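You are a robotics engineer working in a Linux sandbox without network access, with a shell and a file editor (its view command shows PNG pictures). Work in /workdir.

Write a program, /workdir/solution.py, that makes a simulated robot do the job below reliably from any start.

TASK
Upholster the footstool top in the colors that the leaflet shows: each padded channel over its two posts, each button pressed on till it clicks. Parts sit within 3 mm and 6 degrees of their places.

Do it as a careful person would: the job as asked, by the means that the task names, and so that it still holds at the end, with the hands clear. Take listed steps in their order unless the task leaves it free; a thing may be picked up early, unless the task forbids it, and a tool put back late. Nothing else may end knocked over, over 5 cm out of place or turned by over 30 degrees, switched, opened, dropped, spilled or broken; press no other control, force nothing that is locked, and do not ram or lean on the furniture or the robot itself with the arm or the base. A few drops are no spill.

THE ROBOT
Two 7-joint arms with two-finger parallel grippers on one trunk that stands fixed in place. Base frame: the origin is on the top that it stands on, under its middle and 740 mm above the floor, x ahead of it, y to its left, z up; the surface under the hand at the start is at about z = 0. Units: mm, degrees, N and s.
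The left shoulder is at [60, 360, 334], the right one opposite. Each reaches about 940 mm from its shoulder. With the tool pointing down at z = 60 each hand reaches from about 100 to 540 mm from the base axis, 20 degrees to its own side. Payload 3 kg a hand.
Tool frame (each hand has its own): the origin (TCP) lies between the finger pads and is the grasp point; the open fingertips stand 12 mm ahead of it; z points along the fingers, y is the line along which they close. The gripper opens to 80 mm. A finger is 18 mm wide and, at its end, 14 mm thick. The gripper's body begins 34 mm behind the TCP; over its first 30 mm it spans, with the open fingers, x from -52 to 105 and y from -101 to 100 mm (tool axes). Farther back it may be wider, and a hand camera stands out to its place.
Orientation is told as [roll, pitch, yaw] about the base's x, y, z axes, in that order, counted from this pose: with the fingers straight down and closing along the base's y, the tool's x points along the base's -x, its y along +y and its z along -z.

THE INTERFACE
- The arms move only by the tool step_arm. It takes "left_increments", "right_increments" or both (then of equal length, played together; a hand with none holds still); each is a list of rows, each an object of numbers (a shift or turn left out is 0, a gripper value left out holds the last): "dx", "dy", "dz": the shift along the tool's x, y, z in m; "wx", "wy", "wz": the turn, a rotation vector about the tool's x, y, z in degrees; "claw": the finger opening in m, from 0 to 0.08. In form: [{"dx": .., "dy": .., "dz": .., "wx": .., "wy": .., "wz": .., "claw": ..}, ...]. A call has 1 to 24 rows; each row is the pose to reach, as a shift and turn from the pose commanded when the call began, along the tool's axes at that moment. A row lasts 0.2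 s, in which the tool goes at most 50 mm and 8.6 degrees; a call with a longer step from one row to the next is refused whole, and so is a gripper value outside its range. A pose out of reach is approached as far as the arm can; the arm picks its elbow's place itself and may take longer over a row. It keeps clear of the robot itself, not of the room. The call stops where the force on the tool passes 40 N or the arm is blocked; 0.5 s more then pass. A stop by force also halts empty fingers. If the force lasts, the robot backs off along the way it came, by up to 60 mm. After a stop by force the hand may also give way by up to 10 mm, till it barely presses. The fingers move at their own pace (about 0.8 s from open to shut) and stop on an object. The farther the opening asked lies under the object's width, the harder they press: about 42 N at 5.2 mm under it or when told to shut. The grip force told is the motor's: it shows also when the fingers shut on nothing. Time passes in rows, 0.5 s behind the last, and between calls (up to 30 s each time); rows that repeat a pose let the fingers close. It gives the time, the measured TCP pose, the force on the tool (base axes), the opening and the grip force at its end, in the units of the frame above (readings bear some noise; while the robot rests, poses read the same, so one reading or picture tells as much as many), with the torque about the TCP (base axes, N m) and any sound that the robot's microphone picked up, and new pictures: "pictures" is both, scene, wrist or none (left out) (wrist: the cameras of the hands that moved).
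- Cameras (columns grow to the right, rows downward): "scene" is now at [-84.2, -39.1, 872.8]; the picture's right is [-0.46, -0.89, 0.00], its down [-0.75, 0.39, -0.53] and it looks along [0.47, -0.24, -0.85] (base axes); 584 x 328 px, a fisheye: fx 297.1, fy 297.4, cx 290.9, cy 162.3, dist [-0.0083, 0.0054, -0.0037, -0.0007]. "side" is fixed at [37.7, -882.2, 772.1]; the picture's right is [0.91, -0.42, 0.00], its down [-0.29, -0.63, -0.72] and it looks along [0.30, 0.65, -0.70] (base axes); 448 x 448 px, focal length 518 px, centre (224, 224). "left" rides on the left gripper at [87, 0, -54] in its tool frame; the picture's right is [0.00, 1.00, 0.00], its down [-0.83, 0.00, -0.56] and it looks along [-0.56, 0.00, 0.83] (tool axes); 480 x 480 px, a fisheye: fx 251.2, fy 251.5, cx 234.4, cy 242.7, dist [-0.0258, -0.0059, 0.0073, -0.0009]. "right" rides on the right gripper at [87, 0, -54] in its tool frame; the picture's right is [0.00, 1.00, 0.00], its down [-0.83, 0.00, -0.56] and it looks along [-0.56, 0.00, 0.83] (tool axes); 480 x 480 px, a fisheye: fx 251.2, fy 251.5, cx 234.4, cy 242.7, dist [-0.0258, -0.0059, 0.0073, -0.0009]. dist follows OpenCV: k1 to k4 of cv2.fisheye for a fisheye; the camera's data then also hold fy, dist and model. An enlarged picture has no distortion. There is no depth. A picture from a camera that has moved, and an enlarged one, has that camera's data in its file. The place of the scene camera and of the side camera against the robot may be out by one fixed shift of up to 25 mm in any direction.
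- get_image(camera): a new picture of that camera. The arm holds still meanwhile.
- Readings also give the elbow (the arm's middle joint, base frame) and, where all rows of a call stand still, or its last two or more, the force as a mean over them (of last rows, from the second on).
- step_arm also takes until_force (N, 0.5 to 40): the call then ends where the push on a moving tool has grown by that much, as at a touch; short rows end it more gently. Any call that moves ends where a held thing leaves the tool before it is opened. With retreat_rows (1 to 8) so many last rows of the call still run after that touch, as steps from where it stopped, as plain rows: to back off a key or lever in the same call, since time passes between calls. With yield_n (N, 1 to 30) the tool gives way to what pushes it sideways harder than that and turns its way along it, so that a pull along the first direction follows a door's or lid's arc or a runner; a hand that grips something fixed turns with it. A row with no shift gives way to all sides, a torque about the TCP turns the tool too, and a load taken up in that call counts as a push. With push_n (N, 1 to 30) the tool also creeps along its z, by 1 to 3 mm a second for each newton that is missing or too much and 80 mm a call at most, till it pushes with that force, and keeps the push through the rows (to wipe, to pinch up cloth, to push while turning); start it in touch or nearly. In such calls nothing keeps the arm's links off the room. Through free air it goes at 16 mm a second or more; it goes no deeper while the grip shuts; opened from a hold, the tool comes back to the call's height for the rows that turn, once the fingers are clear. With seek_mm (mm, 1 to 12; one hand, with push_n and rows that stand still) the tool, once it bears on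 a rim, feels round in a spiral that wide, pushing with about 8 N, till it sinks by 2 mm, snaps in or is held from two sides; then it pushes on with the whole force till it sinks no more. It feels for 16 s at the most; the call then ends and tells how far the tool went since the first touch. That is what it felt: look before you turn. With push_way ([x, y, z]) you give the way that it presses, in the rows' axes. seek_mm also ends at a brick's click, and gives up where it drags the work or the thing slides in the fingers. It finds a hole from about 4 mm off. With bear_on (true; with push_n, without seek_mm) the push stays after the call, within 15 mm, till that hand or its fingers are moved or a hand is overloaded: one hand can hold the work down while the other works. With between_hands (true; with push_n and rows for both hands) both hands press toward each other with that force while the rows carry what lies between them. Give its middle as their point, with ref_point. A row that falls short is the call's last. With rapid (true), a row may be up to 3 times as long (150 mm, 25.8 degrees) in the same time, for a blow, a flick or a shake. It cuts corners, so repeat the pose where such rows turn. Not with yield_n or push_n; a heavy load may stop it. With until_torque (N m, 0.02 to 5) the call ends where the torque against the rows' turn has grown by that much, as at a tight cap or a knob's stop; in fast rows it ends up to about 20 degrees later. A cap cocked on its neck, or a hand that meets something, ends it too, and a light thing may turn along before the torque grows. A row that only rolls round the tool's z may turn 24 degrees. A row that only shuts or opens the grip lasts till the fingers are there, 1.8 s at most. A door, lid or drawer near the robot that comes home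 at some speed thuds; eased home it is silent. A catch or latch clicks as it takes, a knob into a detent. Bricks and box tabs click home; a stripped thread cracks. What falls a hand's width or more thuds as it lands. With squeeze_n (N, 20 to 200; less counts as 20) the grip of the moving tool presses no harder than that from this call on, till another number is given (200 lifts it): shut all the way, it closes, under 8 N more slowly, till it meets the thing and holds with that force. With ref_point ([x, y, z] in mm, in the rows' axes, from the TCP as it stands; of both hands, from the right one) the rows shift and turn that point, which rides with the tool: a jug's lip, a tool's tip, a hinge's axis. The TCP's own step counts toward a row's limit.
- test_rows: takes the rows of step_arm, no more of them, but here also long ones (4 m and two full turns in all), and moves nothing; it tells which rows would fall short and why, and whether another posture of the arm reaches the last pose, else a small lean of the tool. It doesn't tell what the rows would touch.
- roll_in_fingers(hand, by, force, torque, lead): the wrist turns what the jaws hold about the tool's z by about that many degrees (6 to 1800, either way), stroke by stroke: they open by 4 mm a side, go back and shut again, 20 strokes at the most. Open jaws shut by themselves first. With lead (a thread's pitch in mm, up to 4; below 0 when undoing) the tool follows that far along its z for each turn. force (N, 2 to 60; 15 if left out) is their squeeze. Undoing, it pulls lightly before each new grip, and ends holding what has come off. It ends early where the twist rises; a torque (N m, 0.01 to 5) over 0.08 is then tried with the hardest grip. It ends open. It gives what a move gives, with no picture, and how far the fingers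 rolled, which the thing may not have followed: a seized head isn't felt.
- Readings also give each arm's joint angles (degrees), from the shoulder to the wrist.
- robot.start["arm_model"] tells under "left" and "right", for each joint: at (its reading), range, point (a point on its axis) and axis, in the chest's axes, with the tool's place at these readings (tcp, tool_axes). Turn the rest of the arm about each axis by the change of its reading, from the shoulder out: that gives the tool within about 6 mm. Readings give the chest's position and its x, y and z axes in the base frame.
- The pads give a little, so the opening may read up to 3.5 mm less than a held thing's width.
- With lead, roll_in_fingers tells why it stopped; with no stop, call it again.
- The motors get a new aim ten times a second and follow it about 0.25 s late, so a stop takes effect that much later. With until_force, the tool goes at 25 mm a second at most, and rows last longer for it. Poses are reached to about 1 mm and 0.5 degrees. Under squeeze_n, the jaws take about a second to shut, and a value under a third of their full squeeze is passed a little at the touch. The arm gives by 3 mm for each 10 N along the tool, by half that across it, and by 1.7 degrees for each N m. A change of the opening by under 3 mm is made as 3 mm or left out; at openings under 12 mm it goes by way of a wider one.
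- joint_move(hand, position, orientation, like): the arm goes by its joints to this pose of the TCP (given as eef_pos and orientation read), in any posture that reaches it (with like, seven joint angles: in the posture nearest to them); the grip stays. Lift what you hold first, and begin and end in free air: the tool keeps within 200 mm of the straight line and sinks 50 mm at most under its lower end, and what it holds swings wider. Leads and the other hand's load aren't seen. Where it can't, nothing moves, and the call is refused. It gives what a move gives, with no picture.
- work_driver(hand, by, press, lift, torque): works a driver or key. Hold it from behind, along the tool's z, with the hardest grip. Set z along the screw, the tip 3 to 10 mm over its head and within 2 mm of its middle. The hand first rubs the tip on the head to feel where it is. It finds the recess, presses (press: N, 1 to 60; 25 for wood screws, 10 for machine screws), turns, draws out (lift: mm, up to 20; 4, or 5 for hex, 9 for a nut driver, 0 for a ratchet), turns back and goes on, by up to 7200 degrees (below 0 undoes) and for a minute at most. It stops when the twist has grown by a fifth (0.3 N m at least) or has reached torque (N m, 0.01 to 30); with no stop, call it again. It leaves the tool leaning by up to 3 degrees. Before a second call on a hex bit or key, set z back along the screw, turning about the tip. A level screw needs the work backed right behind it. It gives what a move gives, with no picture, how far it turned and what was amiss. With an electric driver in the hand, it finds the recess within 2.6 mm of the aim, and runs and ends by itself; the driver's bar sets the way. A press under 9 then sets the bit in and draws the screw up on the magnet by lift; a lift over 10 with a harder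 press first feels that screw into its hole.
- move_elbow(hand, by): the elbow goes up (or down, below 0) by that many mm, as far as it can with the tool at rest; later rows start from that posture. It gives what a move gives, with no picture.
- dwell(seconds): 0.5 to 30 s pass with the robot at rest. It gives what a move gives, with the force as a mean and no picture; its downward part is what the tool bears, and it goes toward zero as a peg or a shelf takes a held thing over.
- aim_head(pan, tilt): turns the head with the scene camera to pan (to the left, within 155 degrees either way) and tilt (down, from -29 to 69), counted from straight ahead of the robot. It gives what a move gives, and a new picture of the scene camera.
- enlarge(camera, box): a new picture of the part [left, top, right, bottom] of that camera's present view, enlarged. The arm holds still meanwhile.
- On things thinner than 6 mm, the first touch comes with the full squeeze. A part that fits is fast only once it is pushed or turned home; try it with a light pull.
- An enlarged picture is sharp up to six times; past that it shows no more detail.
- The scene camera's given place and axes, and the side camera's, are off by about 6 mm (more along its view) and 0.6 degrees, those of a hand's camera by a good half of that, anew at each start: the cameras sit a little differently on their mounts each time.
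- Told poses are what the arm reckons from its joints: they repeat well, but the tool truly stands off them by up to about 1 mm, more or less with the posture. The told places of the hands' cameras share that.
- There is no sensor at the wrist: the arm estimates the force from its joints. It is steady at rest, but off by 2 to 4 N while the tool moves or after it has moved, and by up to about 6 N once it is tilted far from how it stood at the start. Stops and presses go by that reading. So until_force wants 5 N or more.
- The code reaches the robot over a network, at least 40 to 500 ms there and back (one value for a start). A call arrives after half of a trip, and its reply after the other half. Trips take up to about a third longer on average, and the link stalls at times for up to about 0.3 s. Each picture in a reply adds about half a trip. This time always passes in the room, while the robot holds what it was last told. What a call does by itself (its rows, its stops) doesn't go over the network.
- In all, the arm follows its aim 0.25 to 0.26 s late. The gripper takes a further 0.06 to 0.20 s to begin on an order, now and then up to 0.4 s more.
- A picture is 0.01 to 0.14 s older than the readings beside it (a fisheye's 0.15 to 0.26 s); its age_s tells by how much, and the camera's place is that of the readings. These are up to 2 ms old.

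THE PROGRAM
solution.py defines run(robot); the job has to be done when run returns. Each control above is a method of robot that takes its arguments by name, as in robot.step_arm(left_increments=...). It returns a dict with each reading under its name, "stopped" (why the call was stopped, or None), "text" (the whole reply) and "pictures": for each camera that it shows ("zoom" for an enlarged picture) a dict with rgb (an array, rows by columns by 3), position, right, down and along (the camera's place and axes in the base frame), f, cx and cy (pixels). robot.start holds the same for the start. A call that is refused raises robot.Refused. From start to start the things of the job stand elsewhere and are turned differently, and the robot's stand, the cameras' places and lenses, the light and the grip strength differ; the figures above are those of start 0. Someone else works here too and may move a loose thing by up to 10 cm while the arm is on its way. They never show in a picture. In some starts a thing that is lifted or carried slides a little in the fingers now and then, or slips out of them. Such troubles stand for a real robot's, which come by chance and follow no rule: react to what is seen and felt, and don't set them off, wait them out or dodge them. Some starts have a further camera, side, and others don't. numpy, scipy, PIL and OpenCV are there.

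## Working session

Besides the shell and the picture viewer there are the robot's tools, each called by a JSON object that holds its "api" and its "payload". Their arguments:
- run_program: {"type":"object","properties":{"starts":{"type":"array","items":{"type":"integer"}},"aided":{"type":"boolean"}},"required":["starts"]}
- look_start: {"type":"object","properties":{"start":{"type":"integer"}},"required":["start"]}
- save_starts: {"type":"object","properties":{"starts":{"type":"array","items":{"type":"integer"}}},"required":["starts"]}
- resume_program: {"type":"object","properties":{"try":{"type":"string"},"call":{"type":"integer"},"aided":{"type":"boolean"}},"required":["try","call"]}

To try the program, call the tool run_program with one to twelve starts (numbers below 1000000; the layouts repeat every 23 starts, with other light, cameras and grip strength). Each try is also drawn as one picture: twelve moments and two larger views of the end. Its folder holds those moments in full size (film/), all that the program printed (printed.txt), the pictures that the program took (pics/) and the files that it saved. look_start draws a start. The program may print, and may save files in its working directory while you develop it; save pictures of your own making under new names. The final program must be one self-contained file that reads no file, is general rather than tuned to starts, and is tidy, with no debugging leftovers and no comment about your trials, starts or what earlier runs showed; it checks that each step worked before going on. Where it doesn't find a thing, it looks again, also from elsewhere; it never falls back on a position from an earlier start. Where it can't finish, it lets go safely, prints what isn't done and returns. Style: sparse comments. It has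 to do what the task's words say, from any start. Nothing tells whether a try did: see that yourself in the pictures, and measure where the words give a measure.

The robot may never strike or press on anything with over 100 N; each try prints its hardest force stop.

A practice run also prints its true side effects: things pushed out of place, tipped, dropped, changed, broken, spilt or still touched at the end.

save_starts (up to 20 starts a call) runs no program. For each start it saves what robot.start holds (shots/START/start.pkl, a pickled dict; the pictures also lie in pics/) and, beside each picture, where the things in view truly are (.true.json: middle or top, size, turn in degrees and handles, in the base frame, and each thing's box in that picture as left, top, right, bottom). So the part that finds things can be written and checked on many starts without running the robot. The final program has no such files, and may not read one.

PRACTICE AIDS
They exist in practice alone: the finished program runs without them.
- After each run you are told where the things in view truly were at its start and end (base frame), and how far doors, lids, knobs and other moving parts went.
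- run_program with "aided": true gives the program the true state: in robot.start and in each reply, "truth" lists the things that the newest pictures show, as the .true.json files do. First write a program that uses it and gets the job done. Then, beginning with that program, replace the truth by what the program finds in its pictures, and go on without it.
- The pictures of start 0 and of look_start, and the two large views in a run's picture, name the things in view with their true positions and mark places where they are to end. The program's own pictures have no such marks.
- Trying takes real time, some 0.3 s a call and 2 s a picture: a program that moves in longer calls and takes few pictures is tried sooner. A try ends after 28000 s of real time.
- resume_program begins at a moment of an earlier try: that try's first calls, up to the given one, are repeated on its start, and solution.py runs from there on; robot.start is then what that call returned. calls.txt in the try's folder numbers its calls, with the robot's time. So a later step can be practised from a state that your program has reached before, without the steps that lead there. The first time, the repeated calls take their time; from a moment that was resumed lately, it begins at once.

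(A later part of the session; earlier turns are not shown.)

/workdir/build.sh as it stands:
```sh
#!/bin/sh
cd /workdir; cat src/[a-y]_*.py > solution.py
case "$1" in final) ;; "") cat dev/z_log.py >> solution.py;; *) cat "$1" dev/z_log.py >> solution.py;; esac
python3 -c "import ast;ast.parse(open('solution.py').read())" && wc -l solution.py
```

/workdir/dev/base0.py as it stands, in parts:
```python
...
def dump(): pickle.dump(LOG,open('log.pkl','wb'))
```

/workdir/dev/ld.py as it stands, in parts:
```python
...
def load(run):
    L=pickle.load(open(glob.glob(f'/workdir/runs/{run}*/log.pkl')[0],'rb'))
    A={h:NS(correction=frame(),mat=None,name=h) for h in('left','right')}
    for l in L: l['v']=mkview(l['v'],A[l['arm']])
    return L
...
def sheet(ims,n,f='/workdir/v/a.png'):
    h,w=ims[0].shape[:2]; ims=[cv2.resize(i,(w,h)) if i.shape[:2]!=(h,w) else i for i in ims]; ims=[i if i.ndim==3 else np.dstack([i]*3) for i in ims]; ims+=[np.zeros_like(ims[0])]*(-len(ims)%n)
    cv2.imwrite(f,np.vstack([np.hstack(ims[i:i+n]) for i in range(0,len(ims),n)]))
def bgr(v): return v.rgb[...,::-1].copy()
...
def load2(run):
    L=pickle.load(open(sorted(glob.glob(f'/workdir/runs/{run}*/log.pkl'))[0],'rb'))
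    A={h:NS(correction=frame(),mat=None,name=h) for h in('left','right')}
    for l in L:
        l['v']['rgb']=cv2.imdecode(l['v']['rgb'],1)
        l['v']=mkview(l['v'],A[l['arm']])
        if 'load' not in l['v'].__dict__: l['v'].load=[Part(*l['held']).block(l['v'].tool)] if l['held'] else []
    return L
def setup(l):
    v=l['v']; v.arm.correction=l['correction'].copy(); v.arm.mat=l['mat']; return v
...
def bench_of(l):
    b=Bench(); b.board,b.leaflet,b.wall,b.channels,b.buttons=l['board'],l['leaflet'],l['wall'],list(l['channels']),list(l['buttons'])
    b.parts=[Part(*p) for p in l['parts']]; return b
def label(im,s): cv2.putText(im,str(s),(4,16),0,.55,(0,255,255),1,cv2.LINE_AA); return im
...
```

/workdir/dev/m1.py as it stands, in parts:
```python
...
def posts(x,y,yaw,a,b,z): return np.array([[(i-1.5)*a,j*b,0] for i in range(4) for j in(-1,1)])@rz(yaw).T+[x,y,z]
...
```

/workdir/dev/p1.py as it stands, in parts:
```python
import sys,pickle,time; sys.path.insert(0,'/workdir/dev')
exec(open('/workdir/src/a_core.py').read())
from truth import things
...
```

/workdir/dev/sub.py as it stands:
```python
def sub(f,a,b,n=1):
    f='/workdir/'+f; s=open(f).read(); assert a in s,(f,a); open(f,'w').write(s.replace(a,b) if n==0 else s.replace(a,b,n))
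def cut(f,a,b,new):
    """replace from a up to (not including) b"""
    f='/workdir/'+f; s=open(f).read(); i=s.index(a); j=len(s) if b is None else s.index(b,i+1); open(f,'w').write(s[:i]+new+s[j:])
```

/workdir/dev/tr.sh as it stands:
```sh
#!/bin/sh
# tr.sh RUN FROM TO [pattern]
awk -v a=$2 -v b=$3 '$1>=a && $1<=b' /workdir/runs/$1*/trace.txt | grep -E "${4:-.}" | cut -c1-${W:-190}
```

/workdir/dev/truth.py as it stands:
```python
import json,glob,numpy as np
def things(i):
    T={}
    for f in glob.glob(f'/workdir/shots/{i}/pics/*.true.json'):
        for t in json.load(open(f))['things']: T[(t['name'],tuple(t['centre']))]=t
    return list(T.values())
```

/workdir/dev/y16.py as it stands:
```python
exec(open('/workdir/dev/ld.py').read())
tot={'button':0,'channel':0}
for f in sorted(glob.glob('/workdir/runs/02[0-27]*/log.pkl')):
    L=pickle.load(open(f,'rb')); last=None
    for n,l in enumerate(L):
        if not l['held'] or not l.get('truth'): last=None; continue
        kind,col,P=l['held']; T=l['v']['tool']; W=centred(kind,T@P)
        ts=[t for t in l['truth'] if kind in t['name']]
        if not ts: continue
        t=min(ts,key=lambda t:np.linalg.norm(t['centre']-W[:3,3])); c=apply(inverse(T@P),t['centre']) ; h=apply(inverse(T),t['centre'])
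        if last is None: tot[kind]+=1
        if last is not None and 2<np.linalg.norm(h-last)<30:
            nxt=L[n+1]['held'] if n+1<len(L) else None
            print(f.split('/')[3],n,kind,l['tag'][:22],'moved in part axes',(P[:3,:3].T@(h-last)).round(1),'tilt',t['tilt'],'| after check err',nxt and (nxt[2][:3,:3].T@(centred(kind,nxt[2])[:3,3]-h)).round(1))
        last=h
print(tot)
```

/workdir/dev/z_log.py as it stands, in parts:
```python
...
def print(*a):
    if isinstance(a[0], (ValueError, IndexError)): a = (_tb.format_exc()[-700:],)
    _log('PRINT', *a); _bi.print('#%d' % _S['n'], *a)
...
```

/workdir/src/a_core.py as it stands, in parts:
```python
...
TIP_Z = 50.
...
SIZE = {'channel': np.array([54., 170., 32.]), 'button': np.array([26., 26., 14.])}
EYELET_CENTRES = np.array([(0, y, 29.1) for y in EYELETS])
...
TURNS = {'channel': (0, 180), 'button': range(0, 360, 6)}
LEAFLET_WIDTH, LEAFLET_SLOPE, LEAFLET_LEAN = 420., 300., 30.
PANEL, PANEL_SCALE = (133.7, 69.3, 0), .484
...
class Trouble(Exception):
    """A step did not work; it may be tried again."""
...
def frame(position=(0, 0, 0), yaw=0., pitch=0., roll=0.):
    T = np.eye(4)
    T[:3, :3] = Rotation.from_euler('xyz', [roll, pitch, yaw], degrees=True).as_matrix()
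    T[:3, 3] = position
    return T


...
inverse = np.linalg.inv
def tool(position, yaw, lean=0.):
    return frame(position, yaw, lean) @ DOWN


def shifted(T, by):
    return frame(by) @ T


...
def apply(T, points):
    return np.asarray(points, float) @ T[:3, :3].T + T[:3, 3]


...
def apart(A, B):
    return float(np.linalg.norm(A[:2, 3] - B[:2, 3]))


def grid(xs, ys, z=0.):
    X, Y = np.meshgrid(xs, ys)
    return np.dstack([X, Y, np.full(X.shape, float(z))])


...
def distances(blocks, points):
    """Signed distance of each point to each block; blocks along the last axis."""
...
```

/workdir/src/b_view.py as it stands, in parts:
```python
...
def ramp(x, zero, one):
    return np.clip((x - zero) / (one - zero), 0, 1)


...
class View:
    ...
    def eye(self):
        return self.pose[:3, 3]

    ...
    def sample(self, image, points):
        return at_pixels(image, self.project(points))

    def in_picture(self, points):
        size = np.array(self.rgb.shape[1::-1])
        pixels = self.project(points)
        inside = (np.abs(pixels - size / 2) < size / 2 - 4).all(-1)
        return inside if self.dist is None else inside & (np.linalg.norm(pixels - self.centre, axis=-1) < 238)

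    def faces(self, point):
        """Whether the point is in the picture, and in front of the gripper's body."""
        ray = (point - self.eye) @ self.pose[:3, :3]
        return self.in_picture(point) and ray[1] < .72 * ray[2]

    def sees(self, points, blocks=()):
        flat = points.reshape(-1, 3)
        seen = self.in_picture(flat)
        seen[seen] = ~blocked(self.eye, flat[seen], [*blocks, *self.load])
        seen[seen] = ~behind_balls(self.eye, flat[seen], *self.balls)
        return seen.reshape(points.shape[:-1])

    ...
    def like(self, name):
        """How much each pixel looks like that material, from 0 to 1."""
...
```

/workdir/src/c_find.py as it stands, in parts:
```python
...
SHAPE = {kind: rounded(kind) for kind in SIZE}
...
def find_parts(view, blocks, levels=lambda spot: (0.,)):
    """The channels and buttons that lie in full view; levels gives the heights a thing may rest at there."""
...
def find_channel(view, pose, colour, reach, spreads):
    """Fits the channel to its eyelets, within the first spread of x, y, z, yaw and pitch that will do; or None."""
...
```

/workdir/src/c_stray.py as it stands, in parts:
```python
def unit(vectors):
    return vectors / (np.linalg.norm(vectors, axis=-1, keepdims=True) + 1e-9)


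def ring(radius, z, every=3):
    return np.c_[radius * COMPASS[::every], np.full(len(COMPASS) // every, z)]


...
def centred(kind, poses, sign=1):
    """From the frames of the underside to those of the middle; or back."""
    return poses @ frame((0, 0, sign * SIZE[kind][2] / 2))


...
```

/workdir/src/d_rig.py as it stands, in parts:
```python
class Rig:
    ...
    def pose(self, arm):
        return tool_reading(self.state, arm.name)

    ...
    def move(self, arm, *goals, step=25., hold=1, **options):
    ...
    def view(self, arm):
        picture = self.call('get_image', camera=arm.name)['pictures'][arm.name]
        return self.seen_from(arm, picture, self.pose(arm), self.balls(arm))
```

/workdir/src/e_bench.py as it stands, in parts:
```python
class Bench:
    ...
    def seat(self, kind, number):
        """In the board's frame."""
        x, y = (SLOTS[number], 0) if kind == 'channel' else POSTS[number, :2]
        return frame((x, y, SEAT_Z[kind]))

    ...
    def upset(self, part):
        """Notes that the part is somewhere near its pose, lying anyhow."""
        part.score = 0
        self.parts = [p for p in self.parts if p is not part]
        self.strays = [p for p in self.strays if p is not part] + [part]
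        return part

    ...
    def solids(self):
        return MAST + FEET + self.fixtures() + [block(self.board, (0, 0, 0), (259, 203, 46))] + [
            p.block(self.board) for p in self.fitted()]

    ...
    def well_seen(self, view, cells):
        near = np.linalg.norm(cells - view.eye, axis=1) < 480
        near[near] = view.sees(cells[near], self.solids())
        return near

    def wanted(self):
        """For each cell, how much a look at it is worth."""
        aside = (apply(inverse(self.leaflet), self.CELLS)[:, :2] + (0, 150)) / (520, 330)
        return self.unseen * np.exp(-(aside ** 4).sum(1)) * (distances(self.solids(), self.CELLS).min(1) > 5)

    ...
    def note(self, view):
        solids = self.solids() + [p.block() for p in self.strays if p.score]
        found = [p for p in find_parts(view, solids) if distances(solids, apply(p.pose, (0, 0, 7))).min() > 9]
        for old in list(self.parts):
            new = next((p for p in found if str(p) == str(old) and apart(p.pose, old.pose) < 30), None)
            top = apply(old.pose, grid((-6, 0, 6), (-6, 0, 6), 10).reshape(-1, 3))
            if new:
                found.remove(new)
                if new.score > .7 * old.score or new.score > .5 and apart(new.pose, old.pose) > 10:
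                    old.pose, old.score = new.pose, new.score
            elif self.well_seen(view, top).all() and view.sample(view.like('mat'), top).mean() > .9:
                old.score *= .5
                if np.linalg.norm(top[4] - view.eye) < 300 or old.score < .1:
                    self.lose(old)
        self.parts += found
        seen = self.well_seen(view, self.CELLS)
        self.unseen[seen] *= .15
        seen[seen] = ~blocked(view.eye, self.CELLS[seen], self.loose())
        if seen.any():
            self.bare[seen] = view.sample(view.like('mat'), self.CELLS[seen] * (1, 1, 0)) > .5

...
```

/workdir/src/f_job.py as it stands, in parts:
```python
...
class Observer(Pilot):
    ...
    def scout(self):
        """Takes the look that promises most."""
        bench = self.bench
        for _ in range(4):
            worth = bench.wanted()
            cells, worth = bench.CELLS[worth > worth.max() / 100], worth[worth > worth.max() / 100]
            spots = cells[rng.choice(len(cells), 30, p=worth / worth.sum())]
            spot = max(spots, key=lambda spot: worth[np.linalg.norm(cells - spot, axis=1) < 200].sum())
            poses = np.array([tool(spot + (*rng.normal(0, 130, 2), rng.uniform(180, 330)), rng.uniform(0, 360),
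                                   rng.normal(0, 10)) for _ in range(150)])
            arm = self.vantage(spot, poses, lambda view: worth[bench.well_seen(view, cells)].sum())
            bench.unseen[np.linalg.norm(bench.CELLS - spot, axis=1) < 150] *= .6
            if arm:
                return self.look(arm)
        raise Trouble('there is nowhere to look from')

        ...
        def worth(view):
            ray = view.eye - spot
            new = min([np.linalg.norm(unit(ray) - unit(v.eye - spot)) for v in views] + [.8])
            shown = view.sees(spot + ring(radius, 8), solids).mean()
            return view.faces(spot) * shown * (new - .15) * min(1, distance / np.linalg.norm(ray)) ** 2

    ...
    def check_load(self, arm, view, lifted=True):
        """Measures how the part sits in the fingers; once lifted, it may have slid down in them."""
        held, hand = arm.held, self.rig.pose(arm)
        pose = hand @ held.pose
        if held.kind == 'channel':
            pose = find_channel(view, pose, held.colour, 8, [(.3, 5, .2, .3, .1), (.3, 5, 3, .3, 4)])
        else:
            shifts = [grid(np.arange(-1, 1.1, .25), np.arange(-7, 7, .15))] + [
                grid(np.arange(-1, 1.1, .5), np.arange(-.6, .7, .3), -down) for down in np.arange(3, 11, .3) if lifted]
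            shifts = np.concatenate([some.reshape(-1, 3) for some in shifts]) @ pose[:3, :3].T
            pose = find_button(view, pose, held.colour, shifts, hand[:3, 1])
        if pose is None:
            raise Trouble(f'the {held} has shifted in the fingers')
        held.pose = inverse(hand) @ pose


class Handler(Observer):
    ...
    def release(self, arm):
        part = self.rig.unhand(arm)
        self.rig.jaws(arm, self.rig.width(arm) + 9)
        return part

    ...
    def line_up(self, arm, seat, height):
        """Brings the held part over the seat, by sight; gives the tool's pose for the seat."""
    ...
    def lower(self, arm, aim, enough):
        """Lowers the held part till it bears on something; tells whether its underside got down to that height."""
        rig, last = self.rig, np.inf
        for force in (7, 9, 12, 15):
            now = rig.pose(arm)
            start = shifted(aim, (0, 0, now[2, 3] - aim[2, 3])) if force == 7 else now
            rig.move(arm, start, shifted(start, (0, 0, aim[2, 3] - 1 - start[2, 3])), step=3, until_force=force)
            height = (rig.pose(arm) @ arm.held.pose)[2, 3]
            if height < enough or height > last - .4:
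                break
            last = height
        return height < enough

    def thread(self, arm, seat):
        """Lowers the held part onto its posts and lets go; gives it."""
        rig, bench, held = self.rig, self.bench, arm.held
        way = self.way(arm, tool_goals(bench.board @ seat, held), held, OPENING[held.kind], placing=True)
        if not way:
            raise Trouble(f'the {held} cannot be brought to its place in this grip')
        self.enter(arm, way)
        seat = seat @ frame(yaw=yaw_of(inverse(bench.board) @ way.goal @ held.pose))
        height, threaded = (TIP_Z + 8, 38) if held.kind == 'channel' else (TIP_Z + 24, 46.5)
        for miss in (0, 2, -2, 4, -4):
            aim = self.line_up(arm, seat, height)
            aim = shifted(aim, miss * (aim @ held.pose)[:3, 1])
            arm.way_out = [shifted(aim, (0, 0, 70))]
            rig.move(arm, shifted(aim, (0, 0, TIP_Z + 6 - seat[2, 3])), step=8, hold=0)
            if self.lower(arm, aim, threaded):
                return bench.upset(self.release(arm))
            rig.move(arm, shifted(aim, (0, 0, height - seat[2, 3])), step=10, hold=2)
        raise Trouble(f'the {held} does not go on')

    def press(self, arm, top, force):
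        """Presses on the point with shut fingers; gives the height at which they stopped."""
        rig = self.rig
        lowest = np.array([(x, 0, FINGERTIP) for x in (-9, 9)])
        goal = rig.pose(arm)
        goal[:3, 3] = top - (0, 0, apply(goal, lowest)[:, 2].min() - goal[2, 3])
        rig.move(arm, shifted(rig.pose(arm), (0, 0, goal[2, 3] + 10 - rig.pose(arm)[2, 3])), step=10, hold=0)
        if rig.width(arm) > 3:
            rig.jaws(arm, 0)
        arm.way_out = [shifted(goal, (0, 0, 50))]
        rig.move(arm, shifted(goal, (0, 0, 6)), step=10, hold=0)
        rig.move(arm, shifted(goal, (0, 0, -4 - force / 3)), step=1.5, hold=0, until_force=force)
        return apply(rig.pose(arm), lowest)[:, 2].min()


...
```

```bash
cd /workdir; export OMP_NUM_THREADS=1 OPENBLAS_NUM_THREADS=1; sed -i 's/02\[0-27\]\*/028*/' dev/y16.py; python3 dev/y16.py; dev/tr.sh 028_start135 205 420 "view|examine|find_fallen|PRINT|pick|rescue" | head -60; sed -n '/^def find_parts/,/^def find_eyelet/p' src/c_find.py
```

```text
028_start133 41 channel lay_channel/thread moved in part axes [ 0.4 -2.7 -2.6] tilt 26 | after check err [-0.4  2.5  2.7]
028_start133 52 channel lay_channel/thread moved in part axes [ 0.5  0.1 -3.9] tilt 6 | after check err [1.  0.2 0.4]
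028_start133 69 channel lay_channel/thread moved in part axes [ 0.5  0.2 -2.3] tilt 2 | after check err [-0.4 -1.3  2.5]
028_start134 20 channel lay_channel/thread moved in part axes [ 0.6  1.4 -4.5] tilt 8 | after check err [ 0.1 -0.3  0.8]
028_start134 72 button fit_button/thread moved in part axes [-1.6  1.6  0.5] tilt 1 | after check err [ 0.8  0.7 -0.5]
028_start136 70 channel lay_channel/thread moved in part axes [ 0.9 -0.6 -3.6] tilt 6 | after check err [-1.   3.9  3.5]
028_start136 72 channel lay_channel/thread moved in part axes [0.3 1.  3.8] tilt 0 | after check err [-0.1 -0.2  0. ]
028_start144 54 button fit_button/thread moved in part axes [-0.5 -2.1  0.2] tilt 1 | after check err [ 0.7  1.6 -0.2]
{'button': 47, 'channel': 31}
 208  395.2  view 49 (302.1 -29.2 115.8 y88.8 t0.2)
 212  404.5   view 50 (230.6 -720.2 215.4 y80.0 t6.0)
 216  413.3   view 51 (383.5 579.6 267.4 y53.0 t19.1)
 220  421.8   view 52 (504.9 -433.1 222.7 y-19.5 t10.0)
 224  429.2   view 53 (14.6 -661.7 281.9 y-93.4 t14.7)
 228  436.6   view 54 (159.2 707.9 266.4 y-27.6 t1.1)
 231  441.4   view 55 (600.7 545.3 252.1 y-154.5 t9.3)
 235  451.6   view 56 (624.3 -482.0 244.3 y166.2 t13.5)
 240  461.9   view 57 (650.1 323.2 299.5 y-145.3 t6.3)
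 247  482.1   view 58 (-289.5 -145.2 306.8 y116.9 t23.0)
 255  512.6   view 59 (249.2 -685.8 232.1 y65.7 t5.3)
 259  520.7   view 60 (83.5 647.8 309.1 y97.3 t7.6)
 262  525.4   view 61 (534.7 608.1 304.2 y94.0 t0.6)
 266  534.7   view 62 (644.9 -552.6 239.1 y24.1 t9.9)
 273  551.0   view 63 (-266.3 114.5 294.5 y155.3 t10.5)
 273  551.0 PRINT no orange channel is in sight
 273  551.0 examine orange channel(273.7 -26.5 0.3 y-2.2 t0.0)0.00
 281  568.3   view 64 (222.6 -25.9 200.1 y70.2 t4.4)
 284  572.8   view 65 (359.3 -33.0 195.1 y117.8 t0.8)
 290  585.9   view 66 (264.4 3.6 198.2 y-96.1 t1.3)
 290  585.9  find_fallen [v64 v65 v66] channel orange [273.7, -26.5, 42.0] 160 -> False 0
 293  590.4   view 67 (419.1 23.9 179.3 y-104.2 t0.8)
 296  595.2   view 68 (536.3 -30.8 217.6 y-178.4 t4.5)
 303  610.7   view 69 (470.3 -67.6 183.0 y14.2 t8.1)
 303  610.7  find_fallen [v67 v68 v69] channel orange [503.7, -26.5, 42.0] 160 -> (553.1 -184.7 63.2 y64.2 t78.5) up0.20 0.24
 306  616.8   view 70 (398.9 115.3 194.6 y40.7 t2.5)
 309  621.7   view 71 (488.3 193.5 186.4 y114.4 t3.4)
 317  638.4   view 72 (471.9 206.4 183.2 y-93.6 t2.2)
 317  638.4  find_fallen [v70 v71 v72] channel orange [388.7, 172.7, 42.0] 160 -> False 0
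 325  655.9   view 73 (194.8 142.5 195.7 y116.7 t2.1)
 328  661.2   view 74 (240.9 127.8 205.1 y-143.5 t2.1)
 332  668.7   view 75 (146.1 180.1 245.8 y73.2 t9.2)
 332  668.7  find_fallen [v73 v74 v75] channel orange [158.7, 172.7, 42.0] 160 -> False 0
 336  677.6   view 76 (120.3 25.4 201.9 y-90.4 t0.4)
 340  684.8   view 77 (73.2 -36.2 193.2 y139.7 t8.5)
 348  703.8   view 78 (32.6 37.8 228.5 y-18.7 t3.7)
 348  703.8  find_fallen [v76 v77 v78] channel orange [43.7, -26.5, 42.0] 160 -> False 0
 354  713.9   view 79 (144.6 -154.2 164.6 y-67.5 t4.3)
 365  736.7   view 80 (186.2 -186.1 188.9 y-154.8 t0.3)
 375  757.7   view 81 (242.3 -189.3 256.0 y92.8 t1.6)
 375  757.7  find_fallen [v79 v80 v81] channel orange [158.7, -225.7, 42.0] 160 -> (289.9 -340.9 15.7 y20.9 t2.0) up1.00 0.73
 384  778.8   view 82 (299.9 -340.1 107.8 y119.8 t14.6)
 388  787.8   view 83 (325.5 -303.7 151.1 y-28.2 t16.1)
 391  793.7   view 84 (311.1 -336.5 143.8 y-126.3 t21.8)
 391  793.7  find_fallen [v82 v83 v84] channel orange [289.9, -340.9, 15.7] 40 -> (290.2 -340.6 15.5 y20.6 t1.8) up1.00 0.80
 391  793.7 examine -> Trueorange channel(289.7 -340.6 -0.5 y20.6 t1.8)1.00 up1.00 err [1.2, -0.6, -0.5] true tilt 0
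 391  793.7  pick left orange channel(289.7 -340.6 0.0 y20.6 t0.0)2.00 grip0/0/0 way0.5(289.7 -340.6 31.0 y110.6 t0.0)[17.7, 17.7, 55.0][59.0, 48.0, 15.0, 82.0, -14.0, 53.0, -172.0]
 395  800.9    view 85 (307.5 -322.3 111.2 y110.6 t0.1)
 397  804.5    view 86 (289.7 -340.4 55.9 y110.6 t0.1)
 400  809.5   view 87 (289.6 -340.1 31.3 y110.6 t0.2)
 401  812.4 PRINT the orange channel slipped out of the fingers
 402  813.6 examine orange channel(303.2 -327.4 65.0 y20.9 t0.2)0.00
 405  816.6   view 88 (321.5 -321.8 220.2 y116.2 t8.9)
 409  824.7   view 89 (311.5 -298.6 214.4 y-64.3 t7.0)
 412  830.2   view 90 (338.7 -275.0 194.4 y-177.1 t6.0)
 412  830.2  find_fallen [v88 v89 v90] channel orange [303.2, -327.4, 42.0] 160 -> (296.7 -332.7 16.7 y21.0 t1.0) up1.00 0.81
 415  836.8   view 91 (331.9 -340.3 125.9 y-95.9 t5.2)
 418  842.6   view 92 (322.1 -286.2 127.4 y138.5 t0.6)
def find_parts(view, blocks, levels=lambda spot: (0.,)):
    """The channels and buttons that lie in full view; levels gives the heights a thing may rest at there."""
    parts, free = [], view.beside(blocks)
    for colour in COLOURS:
        mask = cv2.morphologyEx((view.like(colour) * free > .5).astype(np.uint8), cv2.MORPH_OPEN, np.ones((3, 3)))
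        for contour in cv2.findContours(mask, cv2.RETR_EXTERNAL, cv2.CHAIN_APPROX_NONE)[0]:
            area, hull = cv2.contourArea(contour), cv2.convexHull(contour)
            pixels = contour[:, 0].astype(float)
            if area < 25 or area < .75 * cv2.contourArea(hull) or (view.rays(pixels)[:, 2] > -.2).any():
                continue
            spot = view.at_height(pixels.mean(0), 10)
            if np.linalg.norm(spot - view.eye) > 760:
                continue
            fits = [(*fit_blob(view, pixels, kind, z), kind) for kind in SIZE for z in levels(spot)]
            pose, misfit, kind = min(fits, key=lambda f: f[1])
            if misfit > (1.6 if kind == 'button' else 3.) or not view.sees(apply(pose, [(0, 0, 14)]), blocks)[0]:
                continue
            halo = pixels + (pixels - pixels.mean(0)) * (.7 if kind == 'button' else .2)
            on_mat = at_pixels(view.like('mat'), halo).mean()
            if on_mat > .35 or pose[2, 3] > 0:
                nearness = view.eye[2] / np.sum((pose[:3, 3] - view.eye) ** 2)
                parts.append(Part(kind, colour, pose, 500 * nearness * min(1, area / 100) / (1 + misfit)))
    return parts


def find_eyelet(view, pose, reach):
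```

```bash
cd /workdir; export OMP_NUM_THREADS=1 OPENBLAS_NUM_THREADS=1; cat > dev/y19.py <<'E'
exec(open('/workdir/dev/ld.py').read())
L=load2('028_start135'); P=frame((289,-340,0),21); ims=[]
for n,l in enumerate(L[:84]):
    v=setup(l); c=apply(P,(0,0,30))
    if l['board'] is None: continue
    b=bench_of(l)
    pts=apply(P,grid((-20,20),(-80,0,80),30).reshape(-1,3))
    if v.in_picture(c) and np.linalg.norm(c-v.eye)<760:
        f=[p for p in find_parts(v,b.solids()) if apart(p.pose,P)<60]
        print(n,l['tag'][:20],'dist %d'%np.linalg.norm(c-v.eye),'seen',v.sees(pts,b.solids()).astype(int),'well',b.well_seen(v,c[None]),'like %.2f'%v.sample(v.like('orange'),pts*1).mean(),[(str(p),round(p.score,2)) for p in f])
        if v.sees(pts).mean()>.5: ims.append(label(bgr(v),n))
sheet(ims[:8],4)
E
python3 dev/y19.py
```

```text
5 get_bearings/calibra dist 444 seen [1 1 1 1 0 1] well [ True] like 0.08 []
6 get_bearings/calibra dist 418 seen [0 0 1 1 1 1] well [ True] like 0.18 []
7 get_bearings/calibra dist 383 seen [1 1 1 1 1 1] well [ True] like 0.27 []
11 get_bearings/calibra dist 393 seen [0 0 1 1 1 1] well [ True] like 0.38 []
12 get_bearings/calibra dist 405 seen [0 0 1 0 1 1] well [ True] like 0.17 []
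19 examine/survey dist 559 seen [1 1 1 1 1 1] well [False] like 0.24 []
20 examine/survey dist 586 seen [1 1 0 1 0 0] well [False] like 0.16 []
24 examine/survey dist 565 seen [1 1 1 1 1 1] well [False] like 0.27 []
30 examine/survey dist 580 seen [1 1 1 1 1 1] well [False] like 0.14 []
31 examine/survey dist 591 seen [1 1 1 1 1 1] well [False] like 0.15 []
38 lay_channel/pick/sig dist 657 seen [0 0 0 0 0 0] well [False] like 0.00 []
39 lay_channel/pick/sig dist 647 seen [0 0 0 0 0 0] well [False] like 0.00 []
40 lay_channel/pick dist 645 seen [0 0 0 0 0 0] well [False] like 0.00 []
41 lay_channel/thread dist 431 seen [1 1 0 0 0 0] well [False] like 0.01 []
42 lay_channel/thread dist 422 seen [0 0 1 1 0 0] well [ True] like 0.00 []
43 lay_channel dist 428 seen [1 1 1 1 1 1] well [ True] like 0.18 []
44 lay_channel/pick/sig dist 317 seen [1 1 1 1 1 1] well [ True] like 0.33 []
50 lay_channel/scout dist 530 seen [1 1 1 1 1 1] well [False] like 0.32 []
52 lay_channel/scout dist 307 seen [1 1 0 1 0 0] well [ True] like 0.67 []
56 lay_channel/scout dist 522 seen [1 1 1 1 1 1] well [False] like 0.33 []
59 lay_channel/scout dist 502 seen [1 1 1 1 0 1] well [False] like 0.32 []
66 examine/survey dist 486 seen [1 1 1 1 1 1] well [False] like 0.26 []
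67 examine/survey dist 516 seen [1 1 1 1 1 1] well [False] like 0.31 []
68 examine/survey dist 521 seen [1 1 1 1 0 1] well [False] like 0.17 []
72 examine/survey dist 694 seen [1 1 1 1 0 1] well [False] like 0.24 []
74 examine/survey dist 567 seen [1 1 1 1 1 1] well [False] like 0.25 []
76 examine/survey dist 533 seen [1 0 1 0 0 0] well [False] like 0.00 []
78 examine/survey dist 585 seen [1 0 1 0 1 0] well [False] like 0.27 []
79 examine/survey dist 374 seen [1 1 1 1 1 1] well [ True] like 0.41 []
80 examine/survey dist 291 seen [1 1 1 1 1 1] well [ True] like 0.52 [('orange channel', np.float64(0.7))]
81 examine/survey dist 293 seen [0 0 1 1 1 1] well [ True] like 0.69 [('orange channel', np.float64(0.42))]
82 examine/survey dist 172 seen [1 1 1 1 1 1] well [ True] like 0.46 [('orange channel', np.float64(1.42))]
83 examine/survey dist 178 seen [1 1 1 1 1 1] well [ True] like 0.64 [('orange channel', np.float64(1.26))]
```

View /workdir/v/a.png

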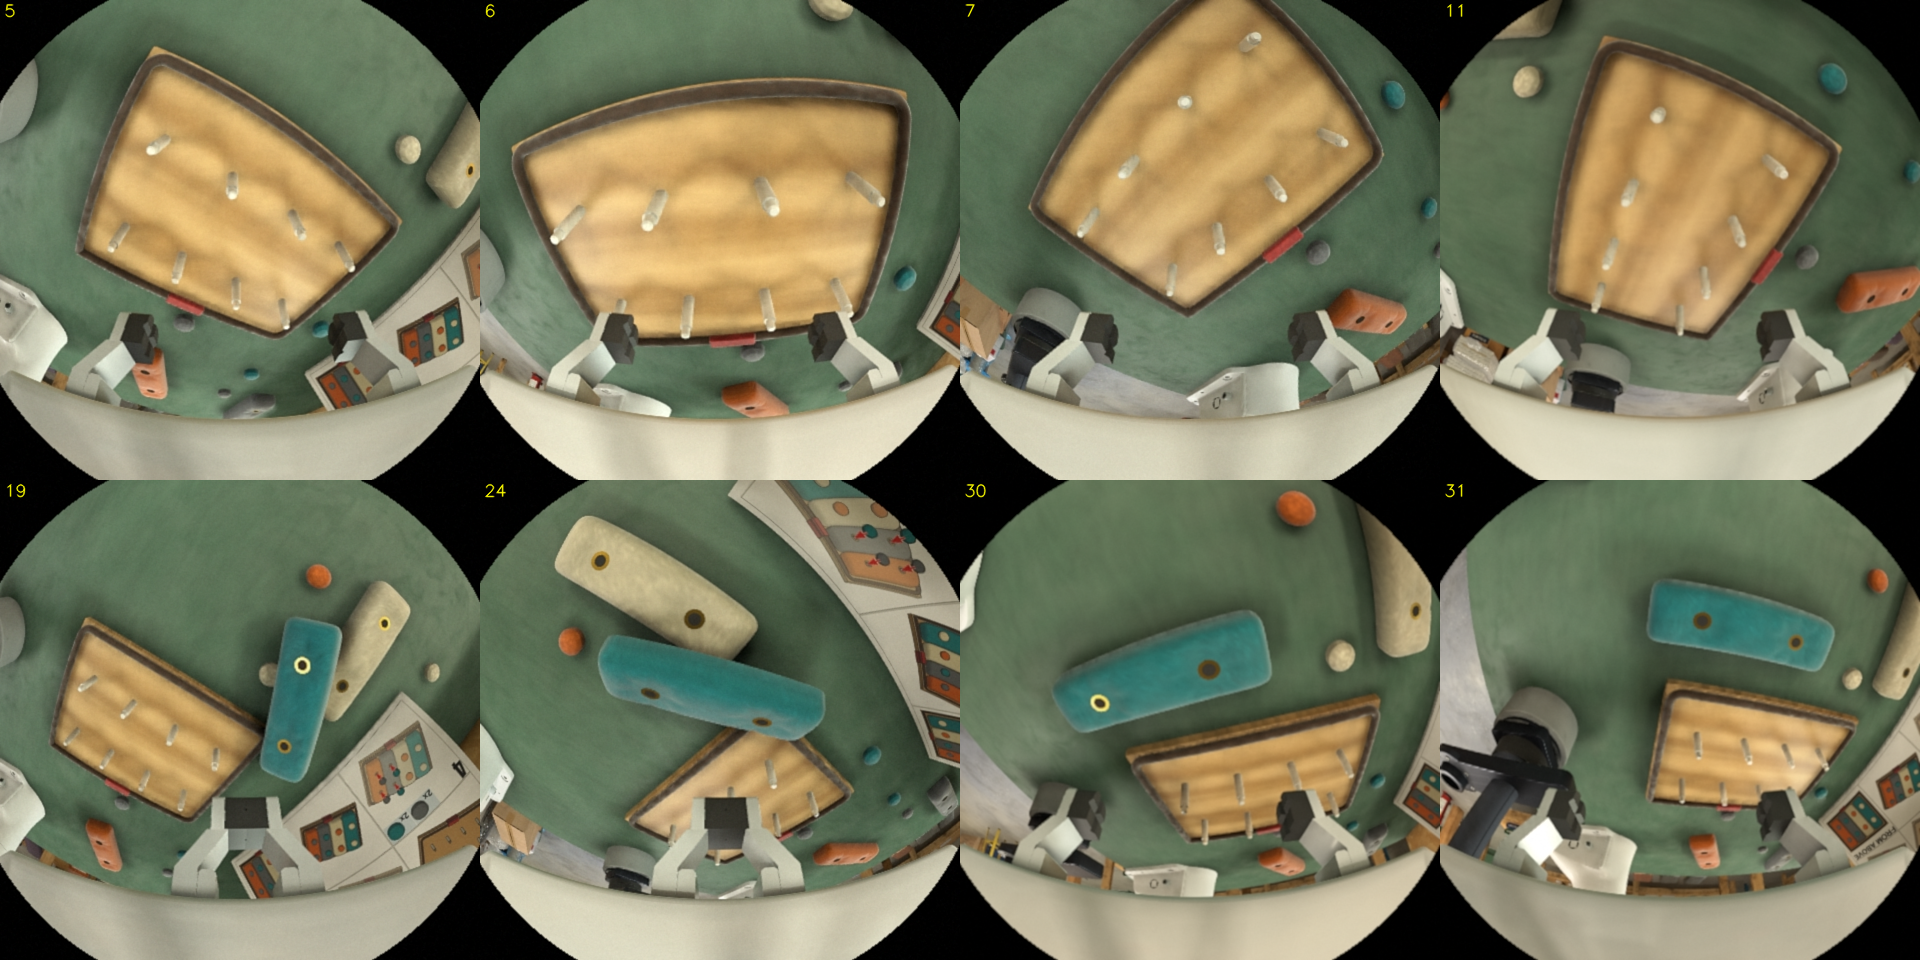

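```bash
cd /workdir; export OMP_NUM_THREADS=1 OPENBLAS_NUM_THREADS=1; sed -n '/^def fit_blob/,/^def find_parts/p' src/c_find.py; cat > dev/y20.py <<'E'
exec(open('/workdir/dev/ld.py').read())
import collections
exec(open('/workdir/dev/'+sys.argv[2]).read()) if len(sys.argv)>2 else 0
runs=sorted(glob.glob('/workdir/runs/02[78]*'))+sorted(glob.glob('/workdir/runs/021*'))
R=[]; false=[]
for run in runs[int(sys.argv[1])::2]:
    run=run.split('/')[-1]; L=load2(run)
    for n,l in enumerate(L):
        if l['board'] is None or not l['truth'] or l['held'] or not any(k in l['tag'] for k in('get_bearings','scout')) and n%3: continue
        v=setup(l); b=bench_of(l); sol=b.solids(); found=[p for p in find_parts(v,sol) if distances(sol, apply(p.pose, (0, 0, 7))).min() > 9]
        T=[t for t in l['truth'] if 'channel' in t['name'] or 'button' in t['name']]
        for p in found:
            if p.score>.15 and not any(p.kind in t['name'] and np.linalg.norm(p.pose[:2,3]-t['centre'][:2])<25 for t in T): false.append((run,n,str(p),round(p.score,2),p.pose[:2,3].round().tolist()))
        for t in T:
            kind='channel' if 'chan' in t['name'] else 'button'; c=np.array(t['centre'])
            if t['tilt']>3 or c[2]>SIZE[kind][2]/2+2: continue
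            P=frame((*c[:2],0),t['yaw']); pts=apply(P,SHAPE[kind][::5]); d=np.linalg.norm(c-v.eye)
            if d>480 or not v.sees(pts+(0,0,1),sol).all(): continue
            top=apply(P,grid((-12,0,12),(-65,-20,0,20,65),31).reshape(-1,3)) if kind=='channel' else apply(P,ring(5,14))
            ch=np.median(v.sample(v.chroma,top),0); f=[p for p in found if p.kind==kind and apart(p.pose,P)<25]
            R.append((run,n,kind,f[0].colour if f else None,ch,(v.eye[2]-c[2])/d,d,tuple(c[:2].round(-1))))
pickle.dump((R,false),open(f'/workdir/v/rec{sys.argv[1]}.pkl','wb'))
E
cat > dev/y21.py <<'E'
import pickle,numpy as np,collections
R=[];F=[]
for i in(0,1): r,f=pickle.load(open(f'/workdir/v/rec{i}.pkl','rb')); R+=r;F+=f
col=collections.defaultdict(collections.Counter)
for r in R:
    if r[3]: col[r[0],r[2],r[7]][r[3]]+=1
TON={'teal':(-.36,.17),'cream':(.25,-.04),'grey':(.18,.15),'orange':(.76,-.38)}
S=collections.defaultdict(list)
for r in R:
    c=col[r[0],r[2],r[7]].most_common(1)
    if c: t=np.array(TON[c[0][0]]); S[r[2],c[0][0],0 if r[5]<.5 else 1 if r[5]<.7 else 2].append((r[3]==c[0][0],r[3] not in(None,c[0][0]),r[4]@t/(t@t)))
for k in sorted(S): a=np.array(S[k]); print(k,len(a),'found %.2f wrong %d along'%(a[:,0].mean(),a[:,1].sum()),np.percentile(a[:,2],[2,10,50,95]).round(2))
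print(len(F),sorted(F,key=lambda f:-f[3])[:14])
E
python3 dev/y20.py 0 & python3 dev/y20.py 1; wait; python3 dev/y21.py
```

```text
def fit_blob(view, contour, kind, z):
    """The pose at height z whose outline matches the blob's, and the misfit in mm."""
    size = SIZE[kind]
    spots = view.at_height(contour, z + size[2] * .55)
    (x, y), (a, b), angle = cv2.minAreaRect(spots[:, :2].astype(np.float32))
    if not (.6 * size[0] < min(a, b) < 1.9 * size[0] and .7 * size[1] < max(a, b) < size[1] + 45):
        return None, np.inf
    extent = (contour @ COMPASS.T).max(0)
    start = frame((x, y, z), angle + 90 * (a > b))
    scale = np.linalg.norm(start[:3, 3] - view.eye) / view.focal[0]

    def misfit(v):
        pixels = view.project(apply(start @ frame((v[0], v[1], 0), v[2]), SHAPE[kind]))
        return np.r_[((pixels @ COMPASS.T).max(0) + v[3] - extent) * scale, .05 * v[2], 1.5 * (v[3] + .5) * scale]

    v = least_squares(misfit, np.zeros(4), loss='soft_l1', max_nfev=12).x
    return start @ frame((v[0], v[1], 0), v[2]), np.sqrt(np.mean(misfit(v) ** 2)) / (1 + scale / 2)


def find_parts(view, blocks, levels=lambda spot: (0.,)):
('button', 'cream', 0) 39 found 0.90 wrong 0 along [0.24 0.59 0.82 1.01]
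('button', 'cream', 1) 58 found 1.00 wrong 0 along [0.48 0.78 0.89 1.04]
('button', 'cream', 2) 87 found 0.98 wrong 0 along [0.25 0.85 0.94 0.99]
('button', 'grey', 0) 69 found 0.84 wrong 0 along [0.36 0.65 0.89 1.03]
('button', 'grey', 1) 96 found 0.97 wrong 0 along [0.16 0.87 0.98 1.06]
('button', 'grey', 2) 114 found 0.99 wrong 0 along [0.93 0.97 1.03 1.1 ]
('button', 'orange', 0) 30 found 0.60 wrong 0 along [0.2  0.41 0.62 0.77]
('button', 'orange', 1) 63 found 0.90 wrong 0 along [0.33 0.62 0.79 0.92]
('button', 'orange', 2) 78 found 1.00 wrong 0 along [0.71 0.88 0.99 1.11]
('button', 'teal', 0) 59 found 0.90 wrong 0 along [-0.33  0.13  0.45  0.7 ]
('button', 'teal', 1) 78 found 1.00 wrong 0 along [0.25 0.5  0.77 1.08]
('button', 'teal', 2) 106 found 1.00 wrong 0 along [0.74 1.03 1.33 1.57]
('channel', 'cream', 0) 5 found 0.20 wrong 0 along [0.7  0.76 0.9  0.97]
('channel', 'cream', 1) 23 found 0.83 wrong 0 along [0.8  0.88 0.95 1.07]
('channel', 'cream', 2) 22 found 1.00 wrong 0 along [0.86 0.89 0.93 0.98]
('channel', 'grey', 0) 18 found 0.33 wrong 0 along [0.87 0.9  0.95 1.  ]
('channel', 'grey', 1) 9 found 0.56 wrong 0 along [0.89 0.9  1.   1.07]
('channel', 'grey', 2) 37 found 0.89 wrong 0 along [0.93 0.94 1.   1.06]
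('channel', 'orange', 0) 9 found 0.00 wrong 0 along [0.18 0.37 0.59 0.69]
('channel', 'orange', 1) 38 found 0.68 wrong 0 along [0.39 0.56 0.77 0.86]
('channel', 'orange', 2) 47 found 0.87 wrong 0 along [0.81 0.85 0.97 1.05]
('channel', 'teal', 0) 2 found 0.50 wrong 0 along [0.25 0.26 0.3  0.34]
('channel', 'teal', 1) 11 found 0.82 wrong 0 along [-0.21 -0.19  0.76  0.91]
('channel', 'teal', 2) 35 found 1.00 wrong 0 along [0.74 0.85 0.97 1.3 ]
21 [('021_start109', 104, 'grey button', np.float64(0.73), [-464.0, 705.0]), ('028_start135', 6, 'grey button', np.float64(0.32), [25.0, -91.0]), ('028_start135', 5, 'grey button', np.float64(0.31), [493.0, -61.0]), ('021_start109', 93, 'cream button', np.float64(0.31), [-232.0, 954.0]), ('027_start129', 9, 'grey button', np.float64(0.3), [86.0, -2.0]), ('028_start134', 75, 'grey button', np.float64(0.28), [522.0, -440.0]), ('021_start104', 28, 'grey button', np.float64(0.27), [-41.0, 116.0]), ('021_start109', 93, 'grey button', np.float64(0.24), [-321.0, 1051.0]), ('027_start121', 80, 'grey button', np.float64(0.23), [105.0, -77.0]), ('021_start102', 69, 'grey button', np.float64(0.23), [-1.0, -182.0]), ('028_start133', 141, 'grey button', np.float64(0.22), [784.0, -281.0]), ('021_start104', 4, 'grey button', np.float64(0.22), [572.0, -324.0]), ('021_start109', 100, 'cream button', np.float64(0.22), [-298.0, 987.0]), ('021_start104', 60, 'grey button', np.float64(0.2), [252.0, 383.0])]
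```

```bash
cd /workdir; export OMP_NUM_THREADS=1 OPENBLAS_NUM_THREADS=1; cat > dev/y22.py <<'E'
exec(open('/workdir/dev/ld.py').read())
V={'old':[(.3, 5, .2, .3, .1), (.3, 5, 3, .3, 4)],'b':[(.3,.4,.2,.3,.1),(.3,1,4,.3,6)],'c':[(.3,.7,.7,.3,1),(.3,1.5,4,.3,6)],'d':[(.3,1,4,.3,6)],'e':[(.3,.5,2,.3,3),(.3,2,5,.3,10)]}
res={k:[] for k in V}
for run in sorted(glob.glob('/workdir/runs/02[178]*')+glob.glob('/workdir/runs/020_start10*')):
    run=run.split('/')[-1]; L=load2(run); cur=None
    for n,l in enumerate(L):
        if not l['held'] or l['held'][0]!='channel' or 'thread' not in l['tag'] or not l['truth']: cur=None; continue
        v=setup(l); kind,col,P=l['held']
        if cur is None: cur={k:P for k in V}
        t=min([t for t in l['truth'] if 'chan' in t['name']],key=lambda t:np.linalg.norm(t['centre']-(v.tool@P)[:3,3]))
        out={}
        for k,s in V.items():
            W=find_channel(v,v.tool@cur[k],col,8,s)
            if W is None: out[k]=None; res[k].append((99,99,99)); continue
            cur[k]=inverse(v.tool)@W; e=W[:3,:3].T@(centred(kind,W)[:3,3]-t['centre']); out[k]=(round(e[1],1),round(e[2],1),round(np.degrees(np.arccos(min(1,W[2,2])))-t['tilt'])); res[k].append(out[k])
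        if any(o is None or abs(o[0])>1.8 or abs(o[1])>2 for o in out.values()): print(run[9:],n,'tilt',t['tilt'],sum(v.faces(apply(v.tool@P,c)) for c in EYELET_CENTRES),{k:o and tuple(map(float,o)) for k,o in out.items()})
for k,e in res.items(): e=np.abs(e); g=e[:,0]<90; print(k,len(e),'none',(~g).sum(),'rms',np.sqrt((e[g]**2).mean(0)).round(2))
E
python3 dev/y22.py
```

```text
133 41 tilt 26 2 {'old': None, 'b': None, 'c': None, 'd': None, 'e': None}
133 69 tilt 2 1 {'old': (-1.3, 2.5, -2.0), 'b': (-1.1, 2.3, -2.0), 'c': (-0.3, 1.7, -1.0), 'd': (0.8, 0.4, 1.0), 'e': (0.8, 0.4, 1.0)}
133 70 tilt 1 2 {'old': (-0.8, 2.1, -1.0), 'b': (-0.7, 2.0, -1.0), 'c': (0.2, 0.8, 0.0), 'd': (1.0, -0.3, 1.0), 'e': (1.0, -0.3, 1.0)}
134 26 tilt 1 2 {'old': (2.2, -1.0, -1.0), 'b': (2.2, -1.0, -1.0), 'c': (2.2, -1.0, -1.0), 'd': (2.2, -1.0, -1.0), 'e': (2.2, -1.0, -1.0)}
134 27 tilt 1 2 {'old': (2.7, -0.9, -1.0), 'b': (2.7, -0.9, -1.0), 'c': (2.7, -0.9, -1.0), 'd': (2.7, -0.9, -1.0), 'e': (2.7, -0.9, -1.0)}
136 70 tilt 6 2 {'old': (3.9, 3.5, -6.0), 'b': (2.7, 4.0, -6.0), 'c': (2.2, 4.1, -5.0), 'd': (3.0, 4.2, -6.0), 'e': (5.9, 4.1, -3.0)}
136 71 tilt 6 2 {'old': (3.7, 3.8, -6.0), 'b': (2.9, 4.4, -6.0), 'c': (2.8, 4.2, -6.0), 'd': (4.5, 4.5, -5.0), 'e': (6.4, 4.3, -3.0)}
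136 72 tilt 0 2 {'old': (-0.2, 0.0, 0.0), 'b': (0.1, 0.1, 0.0), 'c': (1.0, -0.3, 1.0), 'd': (2.6, -0.4, 2.0), 'e': (5.2, -0.6, 5.0)}
136 73 tilt 0 2 {'old': (0.3, 0.3, 0.0), 'b': (0.3, 0.3, 0.0), 'c': (1.5, -0.1, 1.0), 'd': (3.1, -0.1, 2.0), 'e': (5.5, -0.4, 5.0)}
old 124 none 1 rms [0.87 0.67 1.67]
b 124 none 1 rms [0.8  0.71 1.67]
c 124 none 1 rms [0.81 0.71 1.53]
d 124 none 1 rms [0.99 0.72 1.65]
e 124 none 1 rms [1.27 0.67 1.58]
```

```bash
cd /workdir; python3 - <<'E'
exec(open('dev/sub.py').read())
cut('src/f_job.py',"        for miss in (0, 2, -2, 4, -4):","    def press(","""        tried = []
        for step in FEELS:
            offset = min(tried, key=lambda entry: entry[0])[1] + step if tried else step
            if any(np.linalg.norm(offset - old) < .5 for _, old in tried):
                continue
            aim = self.line_up(arm, seat, height)
            aim = shifted(aim, (aim @ held.pose)[:3, :2] @ offset)
            arm.way_out = [shifted(aim, (0, 0, 70))]
            rig.move(arm, shifted(aim, (0, 0, TIP_Z + 6 - seat[2, 3])), step=8, hold=0)
            reached = self.lower(arm, aim, threaded)
            if reached < threaded:
                return bench.upset(self.release(arm))
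            tried.append((reached + .3 * np.linalg.norm(offset), offset))
            rig.move(arm, shifted(aim, (0, 0, height - seat[2, 3])), step=10, hold=2)
        raise Trouble(f'the {held} does not go on')

""")
sub('src/f_job.py',"tells whether its underside got down to that height.","gives the height of its underside.")
sub('src/f_job.py',"        return height < enough\n","        return height\n")
sub('src/a_core.py',"LEAFLET_WIDTH,","""# Steps, across and along the jaws, by which a part is felt onto its posts.
FEELS = np.array([(0, 0), (0, 1.8), (0, -1.8), (1.2, 0), (-1.2, 0), (0, 3.4), (0, -3.4)])
LEAFLET_WIDTH,""")
sub('src/f_job.py',"""            pose = find_channel(view, pose, held.colour, 8, [(.3, 5, .2, .3, .1), (.3, 5, 3, .3, 4)])
""","""            spreads = [(.3, .7, .7, .3, 1), (.3, 2, 4, .3, 6)] if lifted else [(.3, 5, .2, .3, .1), (.3, 5, 3, .3, 4)]
            pose = find_channel(view, pose, held.colour, 8, spreads)
""")
sub('src/e_bench.py',"""    def wanted(self):""","""    def chances(self, view, cells):
        \"\"\"For each cell, the chance that a part there is made out; cloth looks pale from a low angle.\"\"\"
        return .85 * ramp(unit(view.eye - cells)[:, 2], .35, .75) * self.well_seen(view, cells)

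    def wanted(self):""")
sub('src/e_bench.py',"""        seen = self.well_seen(view, self.CELLS)
        self.unseen[seen] *= .15
""","""        self.unseen *= 1 - self.chances(view, self.CELLS)
        seen = self.well_seen(view, self.CELLS)
""")
sub('src/f_job.py',"lambda view: worth[bench.well_seen(view, cells)].sum())","lambda view: worth @ bench.chances(view, cells))")
E
./build.sh; grep -c "scout$" runs/02[78]*/trace.txt; dev/tr.sh 028_start144 150 200 "PRINT|!|sight|pick|examine ->|release"; grep -h "passed its limit" runs/028*/trace.txt | cut -c1-170
```

```text
2363 solution.py
runs/027_start121/trace.txt:20
runs/027_start129/trace.txt:0
runs/027_start130/trace.txt:0
runs/027_start138/trace.txt:0
runs/028_start133/trace.txt:1
runs/028_start134/trace.txt:2
runs/028_start135/trace.txt:14
runs/028_start136/trace.txt:0
runs/028_start144/trace.txt:2
 158  314.1       ! step_arm stopped in row 13 (left hand): the force on the tool changed by as muc None [251.8, -63.8, 57.7] [-1.0, -1.0, 3.0]
 159  315.9   release -> grey channel(251.6 -63.1 27.2 y135.5 t0.4)1.00
 161  317.6  pick left orange channel(402.3 -142.2 0.0 y135.8 t0.0)1.04 grip0/0/0 way0.3(402.3 -142.2 31.0 y-134.2 t0.0)[0.0, 0.0, 50.0][56.0, 29.0, 0.0, 115.0, 0.0, 37.0, -78.0]
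 165  323.7   sight -> orange channel(404.2 -142.0 0.0 y135.4 t0.0)2.50
 167  327.5   sight -> orange channel(404.2 -141.6 0.0 y135.4 t0.0)2.50
 169  332.9      ! step_arm stopped in row 1 (left hand): the force on the tool passed its limit a None [406.4, -145.0, 43.7] [-2.0, 1.0, 6.0]
 170  335.1 PRINT the grip on the orange channel is wrong
 171  337.1  pick left orange channel(404.2 -141.6 0.0 y135.4 t0.0)2.50 grip0/0/0 way0.2(404.2 -141.6 31.0 y-134.6 t0.0)[0.0, 0.0, 50.0][56.0, 29.0, 0.0, 114.0, 0.0, 37.0, -79.0]
 175  339.8   sight -> orange channel(411.3 -150.0 0.0 y135.6 t0.0)2.50
 177  343.7   sight -> orange channel(411.6 -149.3 0.0 y135.6 t0.0)2.50
 189  365.5       ! step_arm stopped in row 14 (left hand): the force on the tool changed by as muc None [291.9, -103.0, 57.8] [-1.0, -0.0, 3.0]
 190  367.3   release -> orange channel(291.6 -102.9 26.9 y135.7 t0.4)1.00
 192  369.0  pick left cream button(107.1 -127.6 0.0 y42.4 t0.0)1.34 grip0/0/0 way0.7(107.1 -127.6 14.7 y60.4 t0.0)[0.0, 0.0, 50.0][42.0, 22.0, 39.0, 138.0, -30.0, 28.0, -194.0]
 197  377.9   sight -> cream button(107.1 -127.2 0.0 y42.4 t0.0)2.50
 199  381.4   sight -> cream button(107.1 -127.6 0.0 y42.4 t0.0)2.50
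 534  984.8      ! step_arm stopped in row 8 (right hand): the force on the tool passed its limit  snap [332.9, -130.5, 70.2] [-0.0, 0.0, -1.0]
 451  744.8       ! step_arm stopped in row 1 (right hand): the force on the tool passed its limit  None [174.7, -70.7, 58.2] [-0.0, -1.0, 1.0]
 455  750.3      ! step_arm stopped in row 6 (right hand): the force on the tool passed its limit  snap [175.3, -71.6, 69.2] [0.0, -2.0, 6.0]
 506  988.1      ! step_arm stopped in row 8 (left hand): the force on the tool passed its limit a snap [190.4, 18.3, 69.4] [1.0, 0.0, -0.0]
 653 1210.0      ! step_arm stopped in row 8 (right hand): the force on the tool passed its limit  snap [356.3, -70.8, 69.4] [1.0, -2.0, -1.0]
 169  332.9      ! step_arm stopped in row 1 (left hand): the force on the tool passed its limit a None [406.4, -145.0, 43.7] [-2.0, 1.0, 6.0]
 297  575.2      ! step_arm stopped in row 8 (right hand): the force on the tool passed its limit  snap [181.6, -52.7, 69.8] [-1.0, 1.0, 0.0]
 535 1027.0      ! step_arm stopped in row 8 (right hand): the force on the tool passed its limit  snap [281.4, -33.2, 69.3] [1.0, 0.0, 0.0]
```

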